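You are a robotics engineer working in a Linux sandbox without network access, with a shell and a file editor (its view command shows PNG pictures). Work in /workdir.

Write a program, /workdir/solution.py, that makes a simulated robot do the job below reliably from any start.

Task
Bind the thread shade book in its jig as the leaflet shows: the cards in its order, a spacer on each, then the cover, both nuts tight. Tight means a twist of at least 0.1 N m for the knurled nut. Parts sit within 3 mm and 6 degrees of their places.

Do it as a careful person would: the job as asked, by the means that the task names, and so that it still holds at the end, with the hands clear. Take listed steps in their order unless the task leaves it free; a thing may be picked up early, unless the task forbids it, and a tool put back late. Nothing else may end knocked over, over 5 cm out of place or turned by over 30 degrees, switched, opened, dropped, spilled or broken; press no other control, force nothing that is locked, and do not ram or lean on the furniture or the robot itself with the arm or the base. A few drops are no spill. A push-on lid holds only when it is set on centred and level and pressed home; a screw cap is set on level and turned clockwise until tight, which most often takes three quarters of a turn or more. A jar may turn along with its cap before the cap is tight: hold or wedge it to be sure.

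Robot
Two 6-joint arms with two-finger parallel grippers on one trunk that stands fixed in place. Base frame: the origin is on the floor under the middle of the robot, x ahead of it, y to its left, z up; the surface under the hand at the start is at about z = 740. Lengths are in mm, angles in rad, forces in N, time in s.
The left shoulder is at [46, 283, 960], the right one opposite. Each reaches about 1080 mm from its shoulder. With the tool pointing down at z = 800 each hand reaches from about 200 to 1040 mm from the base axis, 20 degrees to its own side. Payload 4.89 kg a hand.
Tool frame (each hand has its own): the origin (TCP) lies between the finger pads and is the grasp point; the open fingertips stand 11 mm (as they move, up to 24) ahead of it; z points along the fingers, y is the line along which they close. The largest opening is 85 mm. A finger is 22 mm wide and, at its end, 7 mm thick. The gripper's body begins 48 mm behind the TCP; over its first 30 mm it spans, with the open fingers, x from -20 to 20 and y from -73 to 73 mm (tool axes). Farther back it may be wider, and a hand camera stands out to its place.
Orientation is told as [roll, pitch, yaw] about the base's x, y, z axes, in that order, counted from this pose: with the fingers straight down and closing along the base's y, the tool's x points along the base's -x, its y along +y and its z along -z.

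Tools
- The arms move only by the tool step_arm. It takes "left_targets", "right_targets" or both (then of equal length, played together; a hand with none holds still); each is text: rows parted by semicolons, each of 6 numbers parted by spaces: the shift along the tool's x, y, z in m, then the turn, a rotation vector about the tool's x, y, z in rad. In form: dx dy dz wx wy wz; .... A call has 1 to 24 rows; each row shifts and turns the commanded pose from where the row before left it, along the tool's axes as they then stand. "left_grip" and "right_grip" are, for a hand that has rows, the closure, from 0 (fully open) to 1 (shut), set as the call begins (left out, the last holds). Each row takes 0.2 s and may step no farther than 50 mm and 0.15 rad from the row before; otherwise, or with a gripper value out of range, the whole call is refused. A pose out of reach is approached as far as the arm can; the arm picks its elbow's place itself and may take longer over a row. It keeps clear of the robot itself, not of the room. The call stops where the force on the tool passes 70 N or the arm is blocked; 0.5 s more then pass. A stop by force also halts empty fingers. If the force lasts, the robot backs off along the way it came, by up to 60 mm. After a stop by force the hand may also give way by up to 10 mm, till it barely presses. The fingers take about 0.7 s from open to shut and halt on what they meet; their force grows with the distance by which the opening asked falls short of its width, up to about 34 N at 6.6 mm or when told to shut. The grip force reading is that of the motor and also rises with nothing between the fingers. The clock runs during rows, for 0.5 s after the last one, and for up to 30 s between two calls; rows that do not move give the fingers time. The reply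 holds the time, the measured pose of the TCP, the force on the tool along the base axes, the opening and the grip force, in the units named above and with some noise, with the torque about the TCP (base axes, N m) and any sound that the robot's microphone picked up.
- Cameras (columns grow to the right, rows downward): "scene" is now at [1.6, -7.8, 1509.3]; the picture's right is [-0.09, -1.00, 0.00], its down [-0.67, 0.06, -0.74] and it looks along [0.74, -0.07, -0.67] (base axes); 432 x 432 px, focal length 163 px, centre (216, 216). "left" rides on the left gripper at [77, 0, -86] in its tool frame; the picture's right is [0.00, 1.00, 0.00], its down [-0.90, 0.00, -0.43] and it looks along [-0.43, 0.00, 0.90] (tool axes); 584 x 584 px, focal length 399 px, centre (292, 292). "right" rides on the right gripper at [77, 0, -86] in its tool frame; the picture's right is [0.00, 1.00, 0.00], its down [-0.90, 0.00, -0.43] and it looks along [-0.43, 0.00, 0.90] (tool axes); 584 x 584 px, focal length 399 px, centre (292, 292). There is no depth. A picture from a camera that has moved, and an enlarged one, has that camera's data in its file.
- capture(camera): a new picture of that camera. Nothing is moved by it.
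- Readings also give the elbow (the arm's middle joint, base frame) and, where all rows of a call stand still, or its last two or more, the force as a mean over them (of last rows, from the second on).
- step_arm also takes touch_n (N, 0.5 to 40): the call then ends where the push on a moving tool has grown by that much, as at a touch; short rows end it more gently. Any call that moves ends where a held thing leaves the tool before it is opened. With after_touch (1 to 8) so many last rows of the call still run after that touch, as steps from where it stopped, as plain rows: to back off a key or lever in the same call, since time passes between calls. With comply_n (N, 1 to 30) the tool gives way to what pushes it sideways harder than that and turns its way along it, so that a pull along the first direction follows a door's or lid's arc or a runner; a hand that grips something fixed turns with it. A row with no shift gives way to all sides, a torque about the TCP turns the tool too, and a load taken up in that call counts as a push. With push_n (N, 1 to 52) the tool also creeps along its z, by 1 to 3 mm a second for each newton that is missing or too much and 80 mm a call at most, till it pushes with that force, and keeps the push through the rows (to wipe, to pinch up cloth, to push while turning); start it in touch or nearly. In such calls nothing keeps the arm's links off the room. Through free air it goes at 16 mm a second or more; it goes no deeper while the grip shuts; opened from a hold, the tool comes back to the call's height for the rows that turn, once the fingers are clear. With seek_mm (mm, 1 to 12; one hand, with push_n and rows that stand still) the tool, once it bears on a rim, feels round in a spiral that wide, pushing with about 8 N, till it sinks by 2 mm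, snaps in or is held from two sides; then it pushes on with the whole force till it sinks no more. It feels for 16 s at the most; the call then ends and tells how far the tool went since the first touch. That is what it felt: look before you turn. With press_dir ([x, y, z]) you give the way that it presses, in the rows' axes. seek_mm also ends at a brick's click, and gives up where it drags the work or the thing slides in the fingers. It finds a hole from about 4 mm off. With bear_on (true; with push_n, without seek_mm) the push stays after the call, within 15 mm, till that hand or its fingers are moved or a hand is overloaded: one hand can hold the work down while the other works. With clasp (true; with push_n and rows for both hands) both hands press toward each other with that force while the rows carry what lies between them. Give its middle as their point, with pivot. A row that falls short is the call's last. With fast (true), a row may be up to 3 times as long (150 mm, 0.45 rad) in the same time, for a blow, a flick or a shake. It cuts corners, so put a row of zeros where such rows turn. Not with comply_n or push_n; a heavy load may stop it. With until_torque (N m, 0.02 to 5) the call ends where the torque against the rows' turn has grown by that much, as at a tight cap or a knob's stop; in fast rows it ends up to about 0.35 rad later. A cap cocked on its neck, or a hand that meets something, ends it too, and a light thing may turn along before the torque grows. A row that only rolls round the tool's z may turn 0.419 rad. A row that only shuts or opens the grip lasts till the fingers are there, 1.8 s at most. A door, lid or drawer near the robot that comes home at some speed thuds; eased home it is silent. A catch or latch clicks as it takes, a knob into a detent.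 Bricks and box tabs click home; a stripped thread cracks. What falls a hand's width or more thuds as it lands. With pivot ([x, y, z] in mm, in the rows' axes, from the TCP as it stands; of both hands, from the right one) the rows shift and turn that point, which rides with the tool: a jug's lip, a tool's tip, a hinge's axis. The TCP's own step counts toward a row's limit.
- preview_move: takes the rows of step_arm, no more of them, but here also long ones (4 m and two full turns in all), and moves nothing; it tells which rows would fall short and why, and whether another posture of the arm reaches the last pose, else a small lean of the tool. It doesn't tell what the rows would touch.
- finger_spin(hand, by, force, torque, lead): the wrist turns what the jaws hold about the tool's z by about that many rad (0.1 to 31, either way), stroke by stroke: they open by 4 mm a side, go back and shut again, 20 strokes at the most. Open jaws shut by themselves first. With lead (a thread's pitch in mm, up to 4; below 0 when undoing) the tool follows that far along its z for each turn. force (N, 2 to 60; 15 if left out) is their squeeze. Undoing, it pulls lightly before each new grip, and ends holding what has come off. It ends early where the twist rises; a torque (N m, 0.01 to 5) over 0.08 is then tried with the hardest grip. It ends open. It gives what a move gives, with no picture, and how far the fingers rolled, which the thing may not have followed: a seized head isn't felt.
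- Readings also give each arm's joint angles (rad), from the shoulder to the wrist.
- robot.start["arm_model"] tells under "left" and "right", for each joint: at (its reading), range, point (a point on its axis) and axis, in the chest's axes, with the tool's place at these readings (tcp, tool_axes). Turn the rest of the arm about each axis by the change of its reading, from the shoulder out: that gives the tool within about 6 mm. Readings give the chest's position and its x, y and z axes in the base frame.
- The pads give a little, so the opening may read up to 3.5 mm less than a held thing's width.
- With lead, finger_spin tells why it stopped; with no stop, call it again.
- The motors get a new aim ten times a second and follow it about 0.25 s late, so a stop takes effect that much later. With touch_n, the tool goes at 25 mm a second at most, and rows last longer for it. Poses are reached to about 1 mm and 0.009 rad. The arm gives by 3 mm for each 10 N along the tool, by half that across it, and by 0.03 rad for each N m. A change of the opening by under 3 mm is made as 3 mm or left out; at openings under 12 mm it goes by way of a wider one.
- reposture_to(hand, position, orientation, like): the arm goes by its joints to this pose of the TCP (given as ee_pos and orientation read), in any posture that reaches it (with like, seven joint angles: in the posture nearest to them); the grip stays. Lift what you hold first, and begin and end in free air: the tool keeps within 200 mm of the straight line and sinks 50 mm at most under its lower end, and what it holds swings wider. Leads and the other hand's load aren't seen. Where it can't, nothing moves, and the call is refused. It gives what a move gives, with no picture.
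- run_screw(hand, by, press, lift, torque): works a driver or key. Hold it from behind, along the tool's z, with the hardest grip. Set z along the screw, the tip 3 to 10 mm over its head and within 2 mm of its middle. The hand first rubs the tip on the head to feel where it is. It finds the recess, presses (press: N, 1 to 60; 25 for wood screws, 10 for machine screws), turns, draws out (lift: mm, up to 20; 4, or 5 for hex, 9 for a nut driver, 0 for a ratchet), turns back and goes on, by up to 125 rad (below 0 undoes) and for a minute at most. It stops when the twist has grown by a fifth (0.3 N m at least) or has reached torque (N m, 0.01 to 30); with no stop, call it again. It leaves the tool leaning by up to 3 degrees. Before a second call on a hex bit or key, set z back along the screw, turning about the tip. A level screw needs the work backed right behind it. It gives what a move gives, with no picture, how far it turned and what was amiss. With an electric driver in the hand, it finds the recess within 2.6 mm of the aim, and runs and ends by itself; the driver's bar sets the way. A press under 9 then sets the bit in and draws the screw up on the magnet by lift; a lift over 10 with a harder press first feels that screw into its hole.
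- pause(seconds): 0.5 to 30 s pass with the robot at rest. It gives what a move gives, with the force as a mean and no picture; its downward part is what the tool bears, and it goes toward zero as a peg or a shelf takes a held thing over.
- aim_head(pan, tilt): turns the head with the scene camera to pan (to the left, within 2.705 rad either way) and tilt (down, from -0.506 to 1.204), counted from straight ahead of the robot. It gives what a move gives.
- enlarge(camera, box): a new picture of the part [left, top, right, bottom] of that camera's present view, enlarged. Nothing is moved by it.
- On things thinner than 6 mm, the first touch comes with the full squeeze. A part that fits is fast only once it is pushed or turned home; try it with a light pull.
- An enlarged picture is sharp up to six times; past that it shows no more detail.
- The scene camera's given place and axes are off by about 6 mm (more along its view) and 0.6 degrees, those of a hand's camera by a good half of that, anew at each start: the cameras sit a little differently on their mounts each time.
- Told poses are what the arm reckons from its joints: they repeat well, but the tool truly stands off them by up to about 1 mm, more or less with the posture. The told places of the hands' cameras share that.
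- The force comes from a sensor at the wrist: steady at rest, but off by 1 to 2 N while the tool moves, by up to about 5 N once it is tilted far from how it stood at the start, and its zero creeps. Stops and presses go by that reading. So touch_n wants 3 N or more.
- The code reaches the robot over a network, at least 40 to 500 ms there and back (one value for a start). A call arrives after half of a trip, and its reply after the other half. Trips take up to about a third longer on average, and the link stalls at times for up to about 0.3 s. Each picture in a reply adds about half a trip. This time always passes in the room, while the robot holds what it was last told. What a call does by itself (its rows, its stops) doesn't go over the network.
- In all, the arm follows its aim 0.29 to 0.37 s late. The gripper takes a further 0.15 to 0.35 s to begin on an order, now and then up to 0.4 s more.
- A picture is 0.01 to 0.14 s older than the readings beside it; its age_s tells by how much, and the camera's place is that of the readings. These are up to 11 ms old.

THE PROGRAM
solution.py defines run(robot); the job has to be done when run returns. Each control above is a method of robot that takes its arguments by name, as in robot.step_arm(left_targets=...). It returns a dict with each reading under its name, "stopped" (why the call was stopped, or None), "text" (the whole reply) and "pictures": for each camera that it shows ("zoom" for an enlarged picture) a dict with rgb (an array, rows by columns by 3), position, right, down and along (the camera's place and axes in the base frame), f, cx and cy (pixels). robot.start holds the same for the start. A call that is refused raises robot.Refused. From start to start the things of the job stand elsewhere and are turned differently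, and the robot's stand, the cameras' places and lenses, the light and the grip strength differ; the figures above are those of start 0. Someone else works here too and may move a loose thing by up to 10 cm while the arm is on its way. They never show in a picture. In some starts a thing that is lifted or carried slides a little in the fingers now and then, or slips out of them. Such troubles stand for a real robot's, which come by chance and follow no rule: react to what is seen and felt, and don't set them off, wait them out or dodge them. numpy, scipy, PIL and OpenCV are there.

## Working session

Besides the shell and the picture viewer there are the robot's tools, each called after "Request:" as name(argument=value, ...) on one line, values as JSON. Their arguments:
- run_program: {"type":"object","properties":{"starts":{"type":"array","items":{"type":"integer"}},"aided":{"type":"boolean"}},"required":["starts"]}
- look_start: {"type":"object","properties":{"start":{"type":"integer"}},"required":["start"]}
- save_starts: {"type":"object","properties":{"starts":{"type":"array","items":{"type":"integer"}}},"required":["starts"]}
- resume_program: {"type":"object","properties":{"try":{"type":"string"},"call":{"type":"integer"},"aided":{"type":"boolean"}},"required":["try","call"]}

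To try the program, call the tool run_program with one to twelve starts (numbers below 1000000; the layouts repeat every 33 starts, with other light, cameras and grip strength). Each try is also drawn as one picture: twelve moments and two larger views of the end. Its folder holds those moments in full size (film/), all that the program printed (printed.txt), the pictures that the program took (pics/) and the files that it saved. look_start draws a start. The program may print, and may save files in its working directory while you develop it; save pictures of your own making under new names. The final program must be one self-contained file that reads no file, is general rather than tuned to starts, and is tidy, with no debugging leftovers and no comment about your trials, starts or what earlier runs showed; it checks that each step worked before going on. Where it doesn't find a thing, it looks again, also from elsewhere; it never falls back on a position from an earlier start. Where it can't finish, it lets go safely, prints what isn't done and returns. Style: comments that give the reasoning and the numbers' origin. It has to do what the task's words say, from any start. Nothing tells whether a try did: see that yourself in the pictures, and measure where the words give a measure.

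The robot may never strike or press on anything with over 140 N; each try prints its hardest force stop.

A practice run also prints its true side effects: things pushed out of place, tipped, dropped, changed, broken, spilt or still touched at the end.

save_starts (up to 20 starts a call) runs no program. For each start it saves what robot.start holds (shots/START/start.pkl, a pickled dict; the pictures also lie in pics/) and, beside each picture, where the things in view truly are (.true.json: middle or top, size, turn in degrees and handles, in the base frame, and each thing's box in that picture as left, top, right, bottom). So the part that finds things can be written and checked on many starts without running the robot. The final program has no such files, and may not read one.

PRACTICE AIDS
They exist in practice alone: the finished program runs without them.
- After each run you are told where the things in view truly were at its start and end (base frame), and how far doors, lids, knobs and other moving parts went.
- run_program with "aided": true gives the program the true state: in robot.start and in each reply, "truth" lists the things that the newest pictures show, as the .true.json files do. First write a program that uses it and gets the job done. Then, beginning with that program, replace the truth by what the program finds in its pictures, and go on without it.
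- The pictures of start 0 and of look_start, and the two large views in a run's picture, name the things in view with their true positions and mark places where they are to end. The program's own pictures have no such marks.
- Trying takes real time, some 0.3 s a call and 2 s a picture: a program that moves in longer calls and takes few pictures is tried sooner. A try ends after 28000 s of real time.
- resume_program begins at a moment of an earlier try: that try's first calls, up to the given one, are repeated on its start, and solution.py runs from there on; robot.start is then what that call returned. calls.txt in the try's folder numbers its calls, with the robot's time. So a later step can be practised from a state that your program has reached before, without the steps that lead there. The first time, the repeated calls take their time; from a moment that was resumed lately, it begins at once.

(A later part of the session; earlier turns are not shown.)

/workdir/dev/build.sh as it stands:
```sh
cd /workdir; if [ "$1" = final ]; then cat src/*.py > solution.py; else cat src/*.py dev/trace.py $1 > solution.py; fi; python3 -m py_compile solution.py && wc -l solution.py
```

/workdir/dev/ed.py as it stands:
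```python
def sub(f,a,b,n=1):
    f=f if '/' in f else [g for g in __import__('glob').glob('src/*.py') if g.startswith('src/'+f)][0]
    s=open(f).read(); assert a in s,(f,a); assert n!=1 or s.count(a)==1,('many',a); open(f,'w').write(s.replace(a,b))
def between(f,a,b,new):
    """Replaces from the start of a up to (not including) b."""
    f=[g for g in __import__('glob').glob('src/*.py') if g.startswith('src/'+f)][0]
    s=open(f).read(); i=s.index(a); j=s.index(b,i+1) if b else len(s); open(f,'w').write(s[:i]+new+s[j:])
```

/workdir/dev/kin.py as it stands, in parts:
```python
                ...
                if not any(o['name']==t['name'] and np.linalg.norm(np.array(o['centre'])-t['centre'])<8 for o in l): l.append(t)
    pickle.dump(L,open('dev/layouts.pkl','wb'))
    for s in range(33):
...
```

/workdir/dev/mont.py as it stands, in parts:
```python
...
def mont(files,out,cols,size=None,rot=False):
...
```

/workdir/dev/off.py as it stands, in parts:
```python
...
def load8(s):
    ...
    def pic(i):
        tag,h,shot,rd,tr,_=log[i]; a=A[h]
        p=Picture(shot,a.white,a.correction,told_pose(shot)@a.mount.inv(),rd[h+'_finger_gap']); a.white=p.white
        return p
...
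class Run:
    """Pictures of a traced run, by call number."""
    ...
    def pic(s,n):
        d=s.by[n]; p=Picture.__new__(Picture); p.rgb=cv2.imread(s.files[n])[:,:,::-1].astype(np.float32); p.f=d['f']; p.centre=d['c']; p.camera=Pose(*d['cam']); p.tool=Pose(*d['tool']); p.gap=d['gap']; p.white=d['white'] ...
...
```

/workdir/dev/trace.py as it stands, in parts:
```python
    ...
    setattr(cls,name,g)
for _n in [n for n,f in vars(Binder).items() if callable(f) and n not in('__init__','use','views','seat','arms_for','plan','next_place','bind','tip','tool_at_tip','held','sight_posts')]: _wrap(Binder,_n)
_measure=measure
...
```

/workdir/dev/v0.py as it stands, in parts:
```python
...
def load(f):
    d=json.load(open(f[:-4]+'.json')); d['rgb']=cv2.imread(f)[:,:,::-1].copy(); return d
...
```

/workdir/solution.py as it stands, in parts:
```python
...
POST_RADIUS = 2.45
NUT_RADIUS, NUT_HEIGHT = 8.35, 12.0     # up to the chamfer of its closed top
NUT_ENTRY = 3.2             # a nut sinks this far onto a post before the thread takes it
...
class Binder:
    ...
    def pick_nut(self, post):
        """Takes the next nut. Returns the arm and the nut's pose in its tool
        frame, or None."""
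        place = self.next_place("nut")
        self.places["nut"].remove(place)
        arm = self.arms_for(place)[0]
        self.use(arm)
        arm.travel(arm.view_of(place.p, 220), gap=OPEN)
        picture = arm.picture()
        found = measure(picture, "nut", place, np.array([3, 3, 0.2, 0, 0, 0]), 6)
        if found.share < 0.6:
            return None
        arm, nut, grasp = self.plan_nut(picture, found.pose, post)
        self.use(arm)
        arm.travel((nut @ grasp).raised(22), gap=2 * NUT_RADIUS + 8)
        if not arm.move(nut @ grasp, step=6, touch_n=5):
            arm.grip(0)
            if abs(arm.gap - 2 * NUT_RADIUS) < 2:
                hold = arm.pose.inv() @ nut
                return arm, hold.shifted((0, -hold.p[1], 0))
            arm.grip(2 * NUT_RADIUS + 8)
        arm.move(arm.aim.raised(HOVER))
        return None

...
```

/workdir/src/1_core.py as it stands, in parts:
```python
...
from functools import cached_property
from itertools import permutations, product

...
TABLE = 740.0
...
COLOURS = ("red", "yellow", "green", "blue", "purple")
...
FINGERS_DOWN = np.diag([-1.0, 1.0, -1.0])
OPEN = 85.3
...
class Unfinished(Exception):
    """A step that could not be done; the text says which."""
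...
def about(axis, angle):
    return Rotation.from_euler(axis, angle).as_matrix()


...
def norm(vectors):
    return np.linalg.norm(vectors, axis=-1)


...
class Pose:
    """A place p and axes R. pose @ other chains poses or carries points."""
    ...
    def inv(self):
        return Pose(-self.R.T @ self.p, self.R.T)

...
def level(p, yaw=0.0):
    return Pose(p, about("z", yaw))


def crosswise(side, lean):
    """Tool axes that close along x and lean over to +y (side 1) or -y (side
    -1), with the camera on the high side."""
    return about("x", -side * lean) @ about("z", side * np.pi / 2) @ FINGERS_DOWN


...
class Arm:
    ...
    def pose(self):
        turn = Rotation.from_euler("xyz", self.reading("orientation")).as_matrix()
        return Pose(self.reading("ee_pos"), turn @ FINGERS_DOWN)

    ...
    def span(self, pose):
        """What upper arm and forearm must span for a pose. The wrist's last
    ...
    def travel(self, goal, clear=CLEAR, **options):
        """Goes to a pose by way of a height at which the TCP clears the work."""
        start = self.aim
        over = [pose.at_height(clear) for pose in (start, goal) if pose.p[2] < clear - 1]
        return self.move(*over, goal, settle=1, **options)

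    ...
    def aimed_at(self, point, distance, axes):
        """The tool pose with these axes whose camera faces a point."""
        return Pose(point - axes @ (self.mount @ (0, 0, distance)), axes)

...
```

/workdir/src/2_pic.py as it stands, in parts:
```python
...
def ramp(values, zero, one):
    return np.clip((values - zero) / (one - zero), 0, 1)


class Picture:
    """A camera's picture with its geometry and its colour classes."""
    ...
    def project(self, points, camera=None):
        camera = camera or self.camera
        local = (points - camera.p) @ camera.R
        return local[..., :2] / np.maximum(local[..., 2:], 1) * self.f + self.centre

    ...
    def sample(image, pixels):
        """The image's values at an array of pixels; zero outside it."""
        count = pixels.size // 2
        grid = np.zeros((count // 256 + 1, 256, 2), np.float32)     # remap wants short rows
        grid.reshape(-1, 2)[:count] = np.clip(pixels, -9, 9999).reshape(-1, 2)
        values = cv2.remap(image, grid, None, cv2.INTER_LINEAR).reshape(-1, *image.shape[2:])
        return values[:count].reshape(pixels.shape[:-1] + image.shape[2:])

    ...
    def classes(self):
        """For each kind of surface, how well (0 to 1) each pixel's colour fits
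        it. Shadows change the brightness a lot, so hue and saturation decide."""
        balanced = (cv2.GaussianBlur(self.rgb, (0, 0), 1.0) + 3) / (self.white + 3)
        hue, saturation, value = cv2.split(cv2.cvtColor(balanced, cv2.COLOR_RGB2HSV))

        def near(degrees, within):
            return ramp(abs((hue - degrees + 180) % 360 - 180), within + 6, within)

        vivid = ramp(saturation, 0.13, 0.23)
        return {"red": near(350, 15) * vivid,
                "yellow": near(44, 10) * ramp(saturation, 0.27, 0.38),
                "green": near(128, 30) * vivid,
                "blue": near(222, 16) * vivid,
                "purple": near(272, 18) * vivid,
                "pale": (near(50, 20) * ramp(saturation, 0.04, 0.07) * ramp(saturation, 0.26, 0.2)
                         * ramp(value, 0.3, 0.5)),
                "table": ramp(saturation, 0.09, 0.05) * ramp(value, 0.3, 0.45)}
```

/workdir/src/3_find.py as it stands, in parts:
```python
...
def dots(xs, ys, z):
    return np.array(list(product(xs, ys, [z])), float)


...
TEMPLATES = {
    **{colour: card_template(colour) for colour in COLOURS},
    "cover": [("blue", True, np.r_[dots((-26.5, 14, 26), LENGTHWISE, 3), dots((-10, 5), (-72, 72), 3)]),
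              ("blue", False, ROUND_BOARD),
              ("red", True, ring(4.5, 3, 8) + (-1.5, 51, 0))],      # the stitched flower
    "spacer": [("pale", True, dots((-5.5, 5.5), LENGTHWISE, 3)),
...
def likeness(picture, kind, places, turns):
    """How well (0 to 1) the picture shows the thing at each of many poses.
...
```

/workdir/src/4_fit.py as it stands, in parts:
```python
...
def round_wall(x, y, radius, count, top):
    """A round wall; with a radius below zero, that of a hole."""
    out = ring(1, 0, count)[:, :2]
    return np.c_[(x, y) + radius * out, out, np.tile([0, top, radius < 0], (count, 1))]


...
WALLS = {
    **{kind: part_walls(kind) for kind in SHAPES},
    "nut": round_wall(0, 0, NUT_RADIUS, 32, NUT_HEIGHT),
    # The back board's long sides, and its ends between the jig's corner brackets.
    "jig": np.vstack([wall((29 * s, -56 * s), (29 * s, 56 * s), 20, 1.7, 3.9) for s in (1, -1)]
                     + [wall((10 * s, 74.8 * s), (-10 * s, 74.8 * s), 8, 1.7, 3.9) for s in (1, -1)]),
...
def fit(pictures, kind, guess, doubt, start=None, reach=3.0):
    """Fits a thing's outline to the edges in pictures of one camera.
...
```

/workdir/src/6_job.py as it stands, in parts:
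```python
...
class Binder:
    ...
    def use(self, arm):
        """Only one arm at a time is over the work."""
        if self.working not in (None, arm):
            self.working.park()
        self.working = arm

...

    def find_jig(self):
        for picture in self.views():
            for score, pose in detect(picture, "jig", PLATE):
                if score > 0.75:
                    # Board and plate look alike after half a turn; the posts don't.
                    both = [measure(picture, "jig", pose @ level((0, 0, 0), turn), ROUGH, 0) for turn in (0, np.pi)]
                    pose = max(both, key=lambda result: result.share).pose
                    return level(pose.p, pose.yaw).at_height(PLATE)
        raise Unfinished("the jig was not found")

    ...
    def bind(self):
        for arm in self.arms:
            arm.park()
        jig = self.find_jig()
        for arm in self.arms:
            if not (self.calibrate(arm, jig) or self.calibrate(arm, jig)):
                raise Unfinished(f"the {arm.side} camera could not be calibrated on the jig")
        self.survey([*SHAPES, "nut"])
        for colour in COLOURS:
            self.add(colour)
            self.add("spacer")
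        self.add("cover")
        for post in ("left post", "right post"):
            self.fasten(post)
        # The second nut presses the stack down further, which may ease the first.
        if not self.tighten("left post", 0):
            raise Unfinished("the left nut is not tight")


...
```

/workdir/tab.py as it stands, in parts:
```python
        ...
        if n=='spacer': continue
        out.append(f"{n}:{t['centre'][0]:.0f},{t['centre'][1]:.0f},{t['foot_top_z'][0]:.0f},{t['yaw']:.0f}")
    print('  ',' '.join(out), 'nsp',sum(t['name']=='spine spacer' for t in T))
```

View /tmp/m.png

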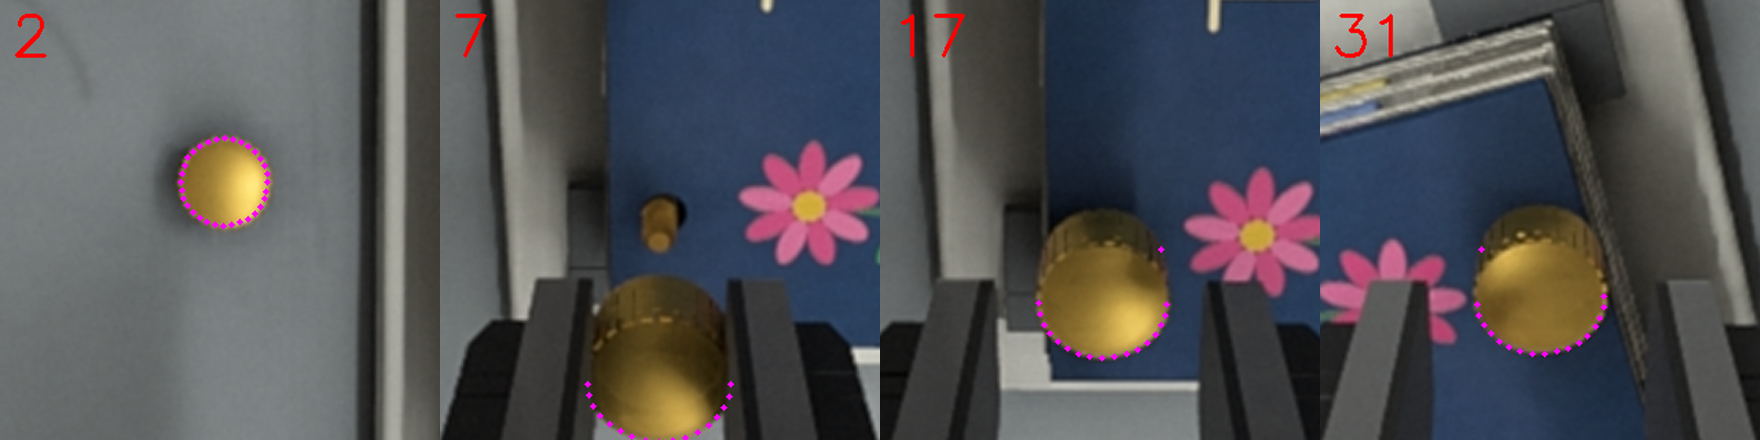

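```bash
cd /workdir && python3 - <<'E'
exec(open('dev/off.py').read())
R=Run('014');R2=Run('015');R3=Run('017')
for rad,h in ((8.35,12),(8.45,12),(8.55,12),(8.45,11.6),(8.45,12.4)):
    WALLS['nut']=round_wall(0,0,rad,32,h); out=[]
    for r,n,g in [(R3,2,(892,88,740)),(R,8,(892,88,740)),(R3,17,(832,129.5,786.5)),(R3,31,(832,129.7,781.7)),(R,24,(831.3,129,781.7)),(R2,43,(831.3,129.3,781.7)),(R2,47,(831.3,129.3,781.7))]:
        f=fit([r.pic(n)],'nut',Pose(g),np.array([.5,.5,2,0,0,0]),reach=2); d=f.pose.p-g; out.append(f'{d[0]:.1f},{d[1]:.1f},{d[2]:.1f} {f.share:.2f}')
    print(rad,h,' | '.join(out))
E
```

```text
8.35 12 0.1,0.0,9.0 1.00 | -1.2,-0.1,0.9 0.94 | -0.3,-1.2,2.0 1.00 | -0.2,1.4,1.9 0.89 | -1.3,-0.8,1.5 0.89 | 0.7,1.1,0.8 0.89 | 0.4,1.2,1.2 0.94
8.45 12 0.1,0.0,6.9 1.00 | -1.0,-0.1,0.5 1.00 | -0.2,-1.1,1.5 1.00 | -0.2,1.4,1.6 1.00 | -1.2,-0.7,1.2 1.00 | 0.5,1.0,0.4 0.83 | 0.3,1.1,0.8 0.94
8.55 12 0.0,0.0,4.7 1.00 | -0.7,-0.1,0.0 1.00 | -0.2,-0.8,1.0 1.00 | -0.2,1.2,1.2 1.00 | -1.0,-0.5,0.7 1.00 | 0.4,1.0,0.1 0.83 | 0.2,0.9,0.3 0.94
8.45 11.6 0.1,0.0,7.2 1.00 | -1.0,-0.1,0.9 1.00 | -0.2,-1.0,1.9 1.00 | -0.2,1.4,2.0 1.00 | -1.1,-0.7,1.6 1.00 | 0.5,1.0,0.8 0.83 | 0.3,1.1,1.3 0.94
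8.45 12.4 0.1,0.0,6.5 1.00 | -1.0,-0.1,0.1 1.00 | -0.2,-1.1,1.1 1.00 | -0.2,1.4,1.2 1.00 | -1.1,-0.7,0.8 1.00 | 0.5,1.0,0.0 0.83 | 0.3,1.0,0.4 0.94
```

```bash
cd /workdir && python3 - <<'E'
exec(open('dev/off.py').read())
R=Run('014');R2=Run('015');R3=Run('017')
for rad,h in ((8.65,12),(8.75,12),(8.7,11.5)):
    WALLS['nut']=round_wall(0,0,rad,32,h); out=[]
    for r,n,g in [(R3,2,(892,88,740)),(R,8,(892,88,740)),(R3,17,(832,129.5,786.5)),(R3,31,(832,129.7,781.7)),(R,24,(831.3,129,781.7)),(R2,43,(831.3,129.3,781.7)),(R2,47,(831.3,129.3,781.7))]:
        f=fit([r.pic(n)],'nut',Pose(g),np.array([.5,.5,2,0,0,0]),reach=2); d=f.pose.p-g; out.append(f'{d[0]:.1f},{d[1]:.1f},{d[2]:.1f} {f.share:.2f}')
    print(rad,h,' | '.join(out))
    for r,n in((R3,7),(R,12)):
        p=r.pic(n); g=Pose(*p.fits[0][1]); f=fit([p],'nut',g,np.array([1.5,.2,.4,0,0,0]),reach=2); print('   in hand',(p.tool.inv()@f.pose).p,f.share)
E
```

```text
8.65 12 0.0,0.0,2.6 1.00 | -0.5,-0.1,-0.6 1.00 | -0.2,-0.5,0.4 1.00 | -0.3,0.9,0.6 1.00 | -0.7,-0.4,0.2 1.00 | 0.4,1.0,-0.1 0.89 | -0.1,0.6,-0.2 0.94
   in hand [ 0.69 -0.1  27.11] 1.0
   in hand [ 0.01 -0.75 28.29] 0.8333333333333334
8.75 12 0.0,0.0,0.4 1.00 | -0.1,-0.1,-1.2 1.00 | -0.2,-0.1,-0.3 1.00 | -0.4,0.6,-0.0 1.00 | -0.3,-0.2,-0.5 1.00 | 0.3,1.0,-0.3 0.94 | -0.3,0.3,-0.8 0.94
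   in hand [ 0.79 -0.1  27.13] 1.0
   in hand [ 0.16 -0.71 28.24] 0.9090909090909091
8.7 11.5 0.0,0.0,2.0 1.00 | -0.3,-0.1,-0.4 1.00 | -0.2,-0.3,0.5 1.00 | -0.3,0.8,0.8 1.00 | -0.5,-0.3,0.3 1.00 | 0.3,1.0,0.3 0.89 | -0.1,0.5,0.0 0.94
   in hand [ 0.36 -0.11 27.09] 1.0
   in hand [-0.32 -0.74 28.26] 0.8333333333333334
```

```bash
cd /workdir && python3 - <<'E'
exec(open('dev/ed.py').read())
sub('1',"NUT_RADIUS, NUT_HEIGHT = 8.35, 12.0     # up to the chamfer of its closed top","NUT_RADIUS, NUT_HEIGHT = 8.7, 11.8      # over the knurls, and up to the chamfer of its closed top")
sub('6',"abs(arm.gap - 2 * NUT_RADIUS) < 2:","abs(arm.gap - 2 * NUT_RADIUS) < 3:")
import pickle,glob,json
Ls=pickle.load(open('dev/layouts.pkl','rb'))
for k,items in sorted(Ls.items()):
    for i in items:
        if 'leaflet' in i['name']: print(k,i['centre'],i['size'],i['yaw'],i['tilt'],i['foot_top_z'])
print({i['name'] for v in Ls.values() for i in v})
print(open('runs/005_start3/pics/006_zoom.json').read()[:700])
E
grep -n "aim_head\|enlarge" runs/005_start3/solution.py
```

```text
{'stitched cover', 'blue shade card', 'purple shade card', 'red shade card', 'green shade card', 'left card rest', 'spine spacer', 'yellow shade card', 'spacer rest', 'back board', 'knurled nut', 'right card rest'}
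{"position": [7.2, 4.6, 1521.6], "right": [0.0501, -0.9987, 0.0], "down": [-0.5631, -0.0282, -0.8259], "along": [0.8249, 0.0414, -0.5638], "f": 1059.2, "cx": 216.0, "cy": 264.0, "age_s": 0.027}
31:    robot.aim_head(pan=0.05,tilt=0.6)
34:    r=robot.enlarge(camera='scene',box=[int(216-w),int(216-w*0.8),int(216+w),int(216+1.2*w)])
35:    r=robot.enlarge(camera='scene',box=[180,172,252,244])
```

```bash
cd /workdir && sed -n 26,40p runs/005_start3/solution.py; python3 - <<'E'
exec(open('dev/off.py').read())
ims=[cv2.imread(sorted(glob.glob(f'runs/005_start{s}/pics/*zoom.png'))[-2])[20:250] for s in range(1,13)]
mont(ims,'/tmp/m.png',4,432)
E
```

```text
        return s.last
def run(robot):
    b=Bot(robot)
    r=b.go('left',[600,480,1050],R0)
    r=b.go('right',[600,-480,1050],R0)
    robot.aim_head(pan=0.05,tilt=0.6)
    r=robot.capture(camera='scene')
    f=r['pictures']['scene']['f']; w=0.42*f
    r=robot.enlarge(camera='scene',box=[int(216-w),int(216-w*0.8),int(216+w),int(216+1.2*w)])
    r=robot.enlarge(camera='scene',box=[180,172,252,244])
```

View /tmp/m.png

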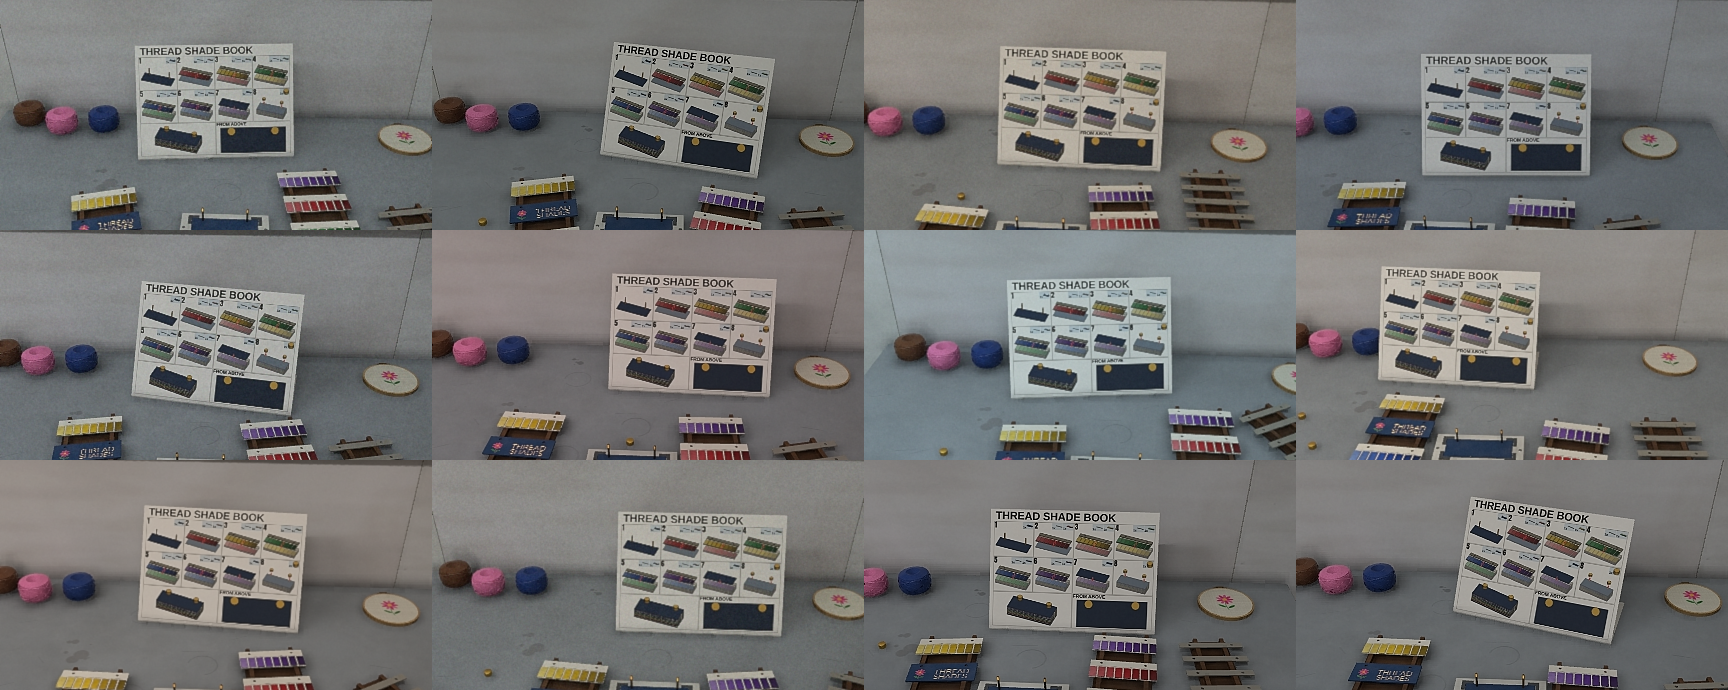

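```bash
cd /workdir && cat > dev/leaf.py <<'E'
import json
def zoom(s,k):
    f=sorted(glob.glob(f'runs/005_start{s}/pics/*zoom.png'))[k]; j=json.load(open(f[:-4]+'.json')); j['rgb']=cv2.imread(f)[:,:,::-1]; return j
E
python3 - <<'E'
exec(open('dev/off.py').read()); exec(open('dev/leaf.py').read())
p=Picture(zoom(3,-1)); C=np.array([(49,38),(392,50),(379,295),(42,281.)])
def pts(x,uv):
    X,Y,yaw,lean,w,h=x; P=Pose((X,Y,740),about('z',yaw)@about('y',lean)); return P@np.c_[0*uv[:,0],-uv[:,0],uv[:,1]]
def res(x): return (p.project(pts(x,np.array([(-.5,1),(.5,1),(.5,0),(-.5,0)])*x[4:]))-C).ravel()
r=least_squares(res,[1150,0,0,.3,380,280]); print(r.x,r.fun)
x=r.x; u,v=np.meshgrid(np.arange(-220,220,.4),np.arange(310,-10,-.4))
im=p.sample(p.rgb,p.project(pts(x,np.c_[u.ravel(),v.ravel()]))).reshape(*u.shape,3)[:,:,::-1].astype(np.uint8).copy()
for a in range(-200,201,50):
    c=int((a+220)/.4); cv2.line(im,(c,0),(c,800),(255,0,255),1); cv2.putText(im,str(a),(c+2,14),0,.5,(0,0,255))
for a in range(0,301,50):
    c=int((310-a)/.4); cv2.line(im,(0,c),(1100,c),(255,0,255),1); cv2.putText(im,str(a),(2,c-2),0,.5,(0,0,255))
cv2.imwrite('/tmp/m.png',im)
E
```

```text
[1095.55   67.52   -0.03    0.53  428.22  305.38] [-0.13  0.71 -0.24 -0.72  0.23  0.72  0.14 -0.72]
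```

View /tmp/m.png

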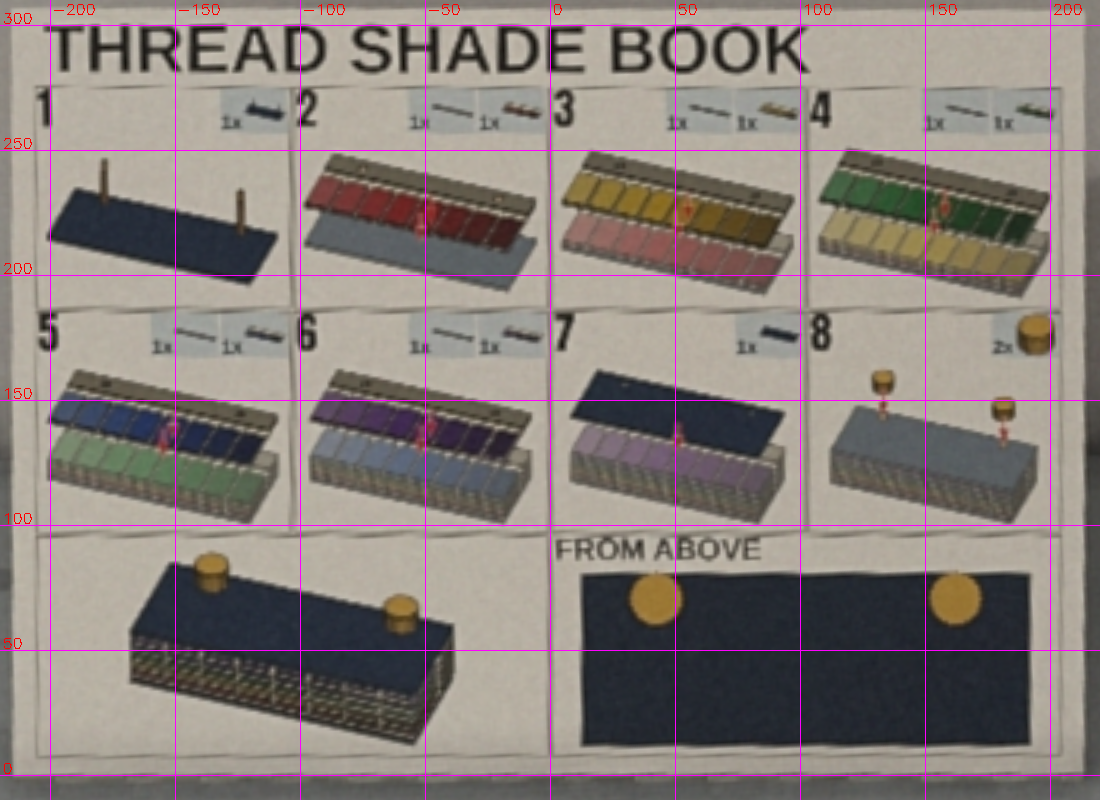

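```bash
cd /workdir && python3 - <<'E'
exec(open('dev/ed.py').read())
sub('2','''                "table": ramp(''','''                "dark": ramp(value, 0.8, 0.55),
                "table": ramp(''')
open('src/5_leaflet.py','w').write('''# ---- The leaflet ------------------------------------------------------------
# Its frame lies in the middle of its lower edge. Its places are those of a
# rectified picture: mm to the right of that, and up the sheet.

def on_sheet(places):
    right, up = np.array(places, float).T
    return np.c_[0 * up, -right, up] @ about("y", np.pi / 6).T      # it leans back by 30 degrees


# The big dark drawings (the book from above and aslant, the back board, the
# cover), and bare paper round them.
TEMPLATES["leaflet"] = [
    ("dark", True, on_sheet([*product((19, 70, 130, 186), (18, 50)), (19, 75), (100, 75), (186, 75)])),
    ("dark", True, on_sheet([(-155, 65), (-100, 60), (-55, 50), (-188, 220), (-155, 216), (-122, 208),
                             (22, 152), (78, 140)])),
    ("dark", False, on_sheet([*product((6, 198), (18, 35, 50, 75)), *product((120, 150, 180), [87])])),
    ("dark", False, on_sheet([(-180, 50), (-150, 20), (-70, 80), (-25, 40), (-190, 200), (-150, 238),
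                              (-112, 240), (80, 160), (150, 290)])),
]


def find_leaflet(picture):
    """The leaflet's pose, or None. It stands behind the work and faces the robot."""
    places = dots(np.arange(950, 1300, 10), np.arange(-500, 500, 7), TABLE)
    guesses = []
    for yaw in np.arange(-0.5, 0.55, 0.1):
        scores = likeness(picture, "leaflet", places, np.tile(about("z", yaw), (len(places), 1, 1)))
        guesses.append((scores.max(), level(places[scores.argmax()], yaw)))
    pose, score = climb(picture, "leaflet", max(guesses, key=lambda item: item[0])[1], (8, 5, 6, 0.01, 0.02, 0.05))
    return pose if score > 0.7 else None


def card_order(picture, leaflet):
    """The cards' colours in the leaflet's steps 2 to 6, or None if unclear.
    The steps stand four to a row; each draws its new card over the faded stack."""
    threads = np.linspace((-90, 233), (-60, 226), 12)
    rows = [on_sheet(threads + (102.7 * (step % 4 - 1), -88 * (step // 4))) for step in range(1, 6)]
    shares = {colour: picture.sample(picture.classes[colour], picture.project(leaflet @ np.array(rows))).mean(1)
              for colour in COLOURS}

    def agreement(order):
        return np.array([shares[colour][step] for step, colour in enumerate(order)])

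    order = max(permutations(COLOURS), key=lambda order: agreement(order).sum())
    return order if agreement(order).min() > 0.5 else None


''')
sub('6','''    def find_jig(self):''','''    def leaflet_views(self):
        """Pictures of the leaflet: through the head, then through each hand."""
        self.robot.aim_head(pan=0.0, tilt=0.55)
        whole = Picture(self.robot.capture(camera="scene")["pictures"]["scene"])

        def enlarged(middle, half):
            pixel, half = whole.project(middle), half * whole.f / norm(middle - whole.camera.p)
            box = np.clip(np.r_[pixel - half, pixel + half], 0, len(whole.rgb))
            reply = self.robot.enlarge(camera="scene", box=[int(edge) for edge in box])
            return Picture(reply["pictures"]["zoom"], whole.white)

        behind = np.array([1150, 0, TABLE + 130])
        leaflet = find_leaflet(enlarged(behind, 650))
        if leaflet is not None:
            behind = leaflet @ on_sheet([(0, 150)])[0]
            yield enlarged(behind, 270)
        for arm in self.arms:
            self.use(arm)
            arm.travel(arm.aimed_at(behind, 560, about("y", -0.55) @ FINGERS_DOWN @ about("y", 0.9)), gap=OPEN)
            yield arm.picture()

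    def read_leaflet(self):
        for picture in self.leaflet_views():
            leaflet = find_leaflet(picture)
            order = leaflet and card_order(picture, leaflet)
            if order:
                return order
        raise Unfinished("the leaflet could not be read")

    def find_jig(self):''')
sub('6','''        jig = self.find_jig()
''','''        order = self.read_leaflet()
        jig = self.find_jig()
''')
sub('6',"for colour in COLOURS:\n            self.add","for colour in order:\n            self.add")
sub('dev/trace.py',"'use','views',","'use','views','leaflet_views',")
exec(open('dev/off.py').read()); exec(open('dev/leaf.py').read())
_c=climb
def climb(*a):
    r=_c(*a); S.append(round(float(r[1]),2)); return r
for s in range(1,13):
    S=[]; t=time.time(); w=Picture(zoom(s,-2)); l=find_leaflet(w); p=Picture(zoom(s,-1),w.white); l2=find_leaflet(p)
    threads = np.linspace((-90, 233), (-60, 226), 12); rows = np.array([on_sheet(threads + (102.7 * (step % 4 - 1), -88 * (step // 4))) for step in range(1, 6)])
    ag=lambda q,L:[round(float(q.sample(q.classes[c],q.project(L@rows[i])).mean()),2) for i,c in enumerate(COLOURS)] if L else None
    print(s,S,l and l.p.round(),l and round(l.yaw,2),ag(w,l),ag(p,l2),card_order(w,l)==COLOURS,round(time.time()-t,1))
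log,T,A,pic=load8(6); a=A['left']
ax=about("y", -0.55) @ FINGERS_DOWN @ about("y", 0.9); print(ax@a.mount.R[:,2])
for an in (0.3,0.6,0.9,1.1):
  ax=about("y",-an)@crosswise(1,0.44); P=a.aimed_at(np.array([1150,0,870]),520,ax); print(an,ax@a.mount.R[:,2],P.p,a.span(P))
E
```

```text
1 [0.92, 0.99] [1137.   63.  733.] 0.13 [0.94, 0.96, 0.96, 0.65, 0.58] [0.99, 1.0, 1.0, 0.92, 0.84] True 0.8
2 [1.0, 1.0] [1107.  -11.  733.] -0.23 [1.0, 1.0, 0.99, 0.96, 0.83] [1.0, 1.0, 1.0, 1.0, 0.94] True 0.9
3 [1.0, 0.99] [1096.   67.  739.] -0.01 [1.0, 1.0, 0.96, 0.96, 0.8] [1.0, 1.0, 1.0, 0.99, 0.93] True 0.8
4 [0.97, 0.96] [1060.   79.  736.] 0.06 [1.0, 1.0, 0.91, 0.83, 0.64] [1.0, 1.0, 1.0, 1.0, 1.0] True 0.8Traceback (most recent call last):
  File "<stdin>", line 96, in <module>
  File "<string>", line 696, in card_order
ValueError: matmul: Input operand 0 does not have enough dimensions (has 0, gufunc core with signature (n?,k),(k,m?)->(n?,m?) requires 1)
```

```bash
cd /workdir && cat > dev/t_leaf.py <<'E'
exec(open('dev/off.py').read()); exec(open('dev/leaf.py').read())
_c=climb
def climb(*a):
    r=_c(*a); S.append(round(float(r[1]),2)); return r
ims=[]
for s in range(1,13):
    S=[]; t=time.time(); w=Picture(zoom(s,-2)); l=find_leaflet(w); p=Picture(zoom(s,-1),w.white); l2=find_leaflet(p)
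    threads = np.linspace((-90, 233), (-60, 226), 12); rows = np.array([on_sheet(threads + (102.7 * (step % 4 - 1), -88 * (step // 4))) for step in range(1, 6)])
    ag=lambda q,L:min(round(float(q.sample(q.classes[c],q.project(L@rows[i])).mean()),2) for i,c in enumerate(COLOURS)) if L else None
    print(s,S,l and l.p.round(),l and round(l.yaw,2),ag(w,l),ag(p,l2),round(time.time()-t,1))
    ims.append(cv2.cvtColor(np.uint8(w.classes['dark']*255),cv2.COLOR_GRAY2BGR)[20:250])
mont(ims,'/tmp/m.png',4,300)
E
python3 dev/t_leaf.py;  python3 - <<'E'
exec(open('dev/off.py').read())
log,T,A,pic=load8(6); a=A['left']
for an in (0.3,0.6,0.9,1.1):
  ax=about("y",-an)@crosswise(1,0.44); P=a.aimed_at(np.array([1150,0,870]),520,ax); print(an,ax@a.mount.R[:,2],P.p,a.span(P))
E
```

```text
1 [0.92, 0.99] [1137.   63.  733.] 0.13 0.58 0.84 0.8
2 [1.0, 1.0] [1107.  -11.  733.] -0.23 0.83 0.94 0.6
3 [1.0, 0.99] [1096.   67.  739.] -0.01 0.8 0.93 0.6
4 [0.97, 0.96] [1060.   79.  736.] 0.06 0.64 1.0 0.7
5 [0.69, 0.96] None None None 0.08 0.6
6 [1.0, 0.59] [1109.  -40.  736.] -0.01 0.74 None 0.6
7 [1.0, 1.0] [1097.   31.  736.] 0.14 0.75 0.86 0.6
8 [0.99, 0.63] [1142.  219.  737.] -0.06 0.83 None 0.6
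9 [1.0, 1.0] [1100.   63.  735.] -0.09 0.77 0.98 0.6
10 [1.0, 0.67] [1078.  -65.  737.] 0.02 0.85 None 0.6
11 [0.98, 0.96] [1071.   87.  743.] -0.03 0.91 0.92 0.6
12 [1.0, 0.99] [1085.   21.  743.] -0.29 0.92 0.51 0.6
0.3 [ 0.29  0.   -0.96] [1029.16   30.05 1260.43] 969.4896500127568
0.6 [ 0.56  0.   -0.83] [ 919.18   30.05 1207.29] 789.3694932680701
0.9 [ 0.78  0.   -0.62] [ 829.81   30.05 1124.01] 630.8499477057674
1.1 [ 0.89  0.   -0.45] [ 785.73   30.05 1055.33] 555.9406329437659
```

View /tmp/m.png

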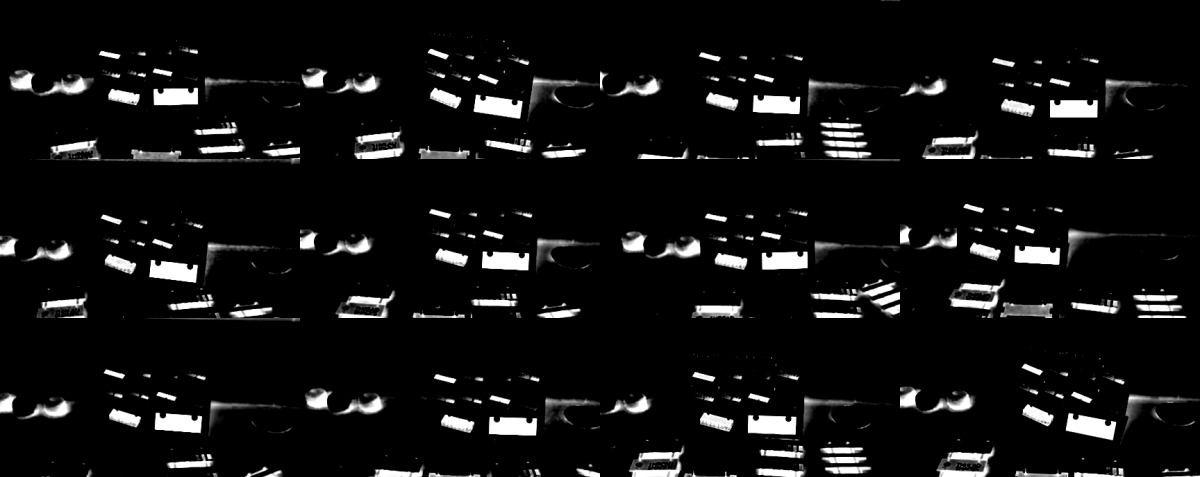

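```bash
cd /workdir && python3 - <<'E'
exec(open('dev/ed.py').read())
between('5','# Its frame lies','# The big dark','''# Its frame lies in the middle of the sheet, with x into it. Places on it are
# those of a rectified picture: mm to the right of the middle, and up from the
# lower edge.

def on_sheet(places):
    right, up = np.array(places, float).T
    return np.c_[0 * up, -right, up - 150]


''')
between('5','def find_leaflet','def card_order','''def find_leaflet(picture):
    """The leaflet's pose, or None. It stands behind the work, faces the robot
    and leans back by 30 degrees."""
    places = np.array(list(product((1130, 1190, 1250), np.arange(-500, 500, 8), TABLE + np.arange(60, 200, 8))))
    guesses = []
    for yaw in np.arange(-0.48, 0.5, 0.12):
        axes = about("z", yaw) @ about("y", np.pi / 6)
        scores = likeness(picture, "leaflet", places, np.tile(axes, (len(places), 1, 1)))
        guesses.append((scores.max(), Pose(places[scores.argmax()], axes)))
    pose = max(guesses, key=lambda item: item[0])[1]
    for _ in range(2):
        pose, score = climb(picture, "leaflet", pose, (25, 4, 4, 0.03, 0.02, 0.04))
    return pose if score > 0.75 else None


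''')
sub('5','''[(-155, 65), (-100, 60), (-55, 50), (-188, 220), (-155, 216), (-122, 208),
                             (22, 152), (78, 140)]''','''[(-158, 62), (-146, 78), (-100, 60), (-47, 54), (-192, 219), (-186, 228),
                             (-122, 204), (-118, 212), (17, 148), (23, 156), (77, 136), (84, 142)]''')
sub('5','''[(-180, 50), (-150, 20), (-70, 80), (-25, 40), (-190, 200), (-150, 238),
                              (-112, 240), (80, 160), (150, 290)]''','''[(-176, 50), (-150, 24), (-90, 80), (-30, 45), (-188, 205), (-155, 234),
                              (-140, 194), (-110, 228), (45, 163), (75, 156)]''')
sub('6','''            behind = leaflet @ on_sheet([(0, 150)])[0]
''','''            behind = leaflet.p
''')
sub('6','''arm.aimed_at(behind, 560, about("y", -0.55) @ FINGERS_DOWN @ about("y", 0.9))''','''arm.aimed_at(behind, 560, about("y", -0.9) @ crosswise(arm.sign, 0.44))''')
sub('6',"behind = np.array([1150, 0, TABLE + 130])","behind = np.array([1180, 0, TABLE + 130])")
E
python3 dev/t_leaf.py
```

```text
1 [1.0, 1.0, 1.0, 1.0] [1244.   71.  843.] 0.09 0.78 0.98 0.7
2 [1.0, 1.0, 1.0, 1.0] [1201.  -28.  849.] -0.21 0.86 0.97 0.7
3 [0.99, 0.99, 1.0, 1.0] [1174.   65.  867.] 0.02 0.59 0.99 0.7
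4 [0.98, 0.98, 0.98, 0.99] [1142.   83.  862.] 0.06 0.8 1.0 0.7
5 [0.98, 0.98, 0.97, 0.97] [1170.   71.  838.] -0.14 0.69 0.0 0.7
6 [1.0, 1.0, 0.63, 0.63] [1197.  -44.  857.] 0.0 0.64 None 0.7
7 [1.0, 1.0, 1.0, 1.0] [1186.   39.  856.] 0.15 0.67 0.83 0.7
8 [0.97, 0.98, 0.62, 0.62] [1233.  217.  857.] -0.03 0.26 None 0.7
9 [0.99, 0.99, 1.0, 1.0] [1191.   57.  854.] -0.06 0.63 0.93 0.7
10 [1.0, 1.0, 0.67, 0.67] [1158.  -66.  862.] 0.03 0.4 None 0.7
11 [0.99, 0.99, 0.98, 0.98] [1148.   85.  869.] 0.03 0.75 0.0 0.7
12 [1.0, 1.0, 1.0, 1.0] [1167.   -1.  865.] -0.27 0.67 0.98 0.7
```

```bash
cd /workdir && python3 - <<'E'
exec(open('dev/off.py').read()); exec(open('dev/leaf.py').read())
ims=[]
for s,k in((5,-1),(11,-1),(8,-2),(10,-2)):
    w=Picture(zoom(s,-2)); p=Picture(zoom(s,k),w.white); l=find_leaflet(p)
    threads = np.linspace((-90, 233), (-60, 226), 12); rows = np.array([on_sheet(threads + (102.7 * (step % 4 - 1), -88 * (step // 4))) for step in range(1, 6)])
    u,v=np.meshgrid(np.arange(-220,220,1.),np.arange(310,-10,-1.))
    px=p.project(l@on_sheet(np.c_[u.ravel(),v.ravel()]))
    im=p.sample(p.rgb,px).reshape(*u.shape,3)[:,:,::-1].astype(np.uint8).copy()
    for q in rows.reshape(-1,3): im[int(310-150-q[2]),int(220-q[1])]=(255,255,255)
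    ims.append(im); print([round(float(p.sample(p.classes[c],p.project(l@rows[i])).mean()),2) for i,c in enumerate(COLOURS)],w.white)
mont(ims,'/tmp/m.png',4,440)
E
```

```text
[1.0, 0.98, 0.24, 0.36, 0.0] [100.8  106.02 109.11]
[1.0, 0.93, 0.0, 0.44, 0.0] [92.83 95.37 96.97]
[1.0, 1.0, 0.26, 0.95, 0.76] [113.86 114.84 113.74]
[1.0, 1.0, 0.4, 0.95, 0.75] [106.81 110.02 109.85]
```

View /tmp/m.png

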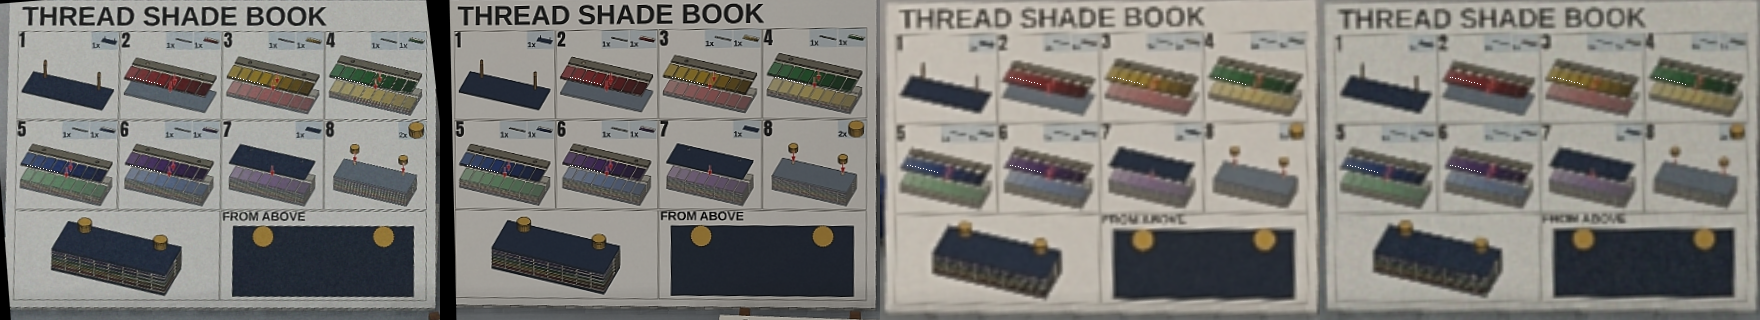

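```bash
cd /workdir && python3 - <<'E'
exec(open('dev/ed.py').read())
between('5','def card_order',None,'''def card_order(picture, leaflet):
    """The cards' colours in the leaflet's steps 2 to 6, or None if unclear.
    The steps stand four to a row. Each draws its new card over the faded stack,
    so a band along the upper of its two rows of threads is read."""
    band = (np.linspace((-90, 236), (-60, 229), 12) + np.linspace((0, -7), (0, 7), 8)[:, None]).reshape(-1, 2)
    order = []
    for step in range(1, 6):
        pixels = picture.project(leaflet @ on_sheet(band + (102.7 * (step % 4 - 1), -88 * (step // 4))))
        shares = sorted((picture.sample(picture.classes[colour], pixels).mean(), colour) for colour in COLOURS)
        if shares[-1][0] > max(0.15, 1.5 * shares[-2][0]):
            order.append(shares[-1][1])
    return order if sorted(order) == sorted(COLOURS) else None


''')
sub('1',"from itertools import permutations, product","from itertools import product")
sub('5',"score > 0.75","score > 0.6")
exec(open('dev/off.py').read()); exec(open('dev/leaf.py').read())
band = (np.linspace((-90, 236), (-60, 229), 12) + np.linspace((0, -7), (0, 7), 8)[:, None]).reshape(-1, 2)
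for s in range(1,13):
    w=Picture(zoom(s,-2)); out=[]
    for p in (w,Picture(zoom(s,-1),w.white)):
        l=find_leaflet(p)
        if not l: out.append('-'); continue
        M=np.array([[p.sample(p.classes[c],p.project(l@on_sheet(band+(102.7*(k%4-1),-88*(k//4))))).mean() for c in COLOURS] for k in range(1,6)])
        out.append(f"{np.diag(M).min():.2f} {(M-np.diag(np.diag(M))).max():.2f} {card_order(p,l)==list(COLOURS)}")
    print(s,*out,sep=' | ')
E
```

```text
1 | 0.48 0.01 True | 0.62 0.00 True
2 | 0.57 0.00 True | 0.66 0.00 True
3 | 0.49 0.01 True | 0.56 0.00 True
4 | 0.53 0.00 True | 0.60 0.00 True
5 | 0.53 0.01 True | 0.57 0.05 True
6 | 0.47 0.01 True | 0.45 0.00 True
7 | 0.50 0.01 True | 0.57 0.00 True
8 | 0.47 0.01 True | 0.00 0.05 False
9 | 0.47 0.00 True | 0.59 0.00 True
10 | 0.50 0.01 True | 0.58 0.00 True
11 | 0.59 0.00 True | 0.57 0.13 True
12 | 0.54 0.01 True | 0.65 0.00 True
```

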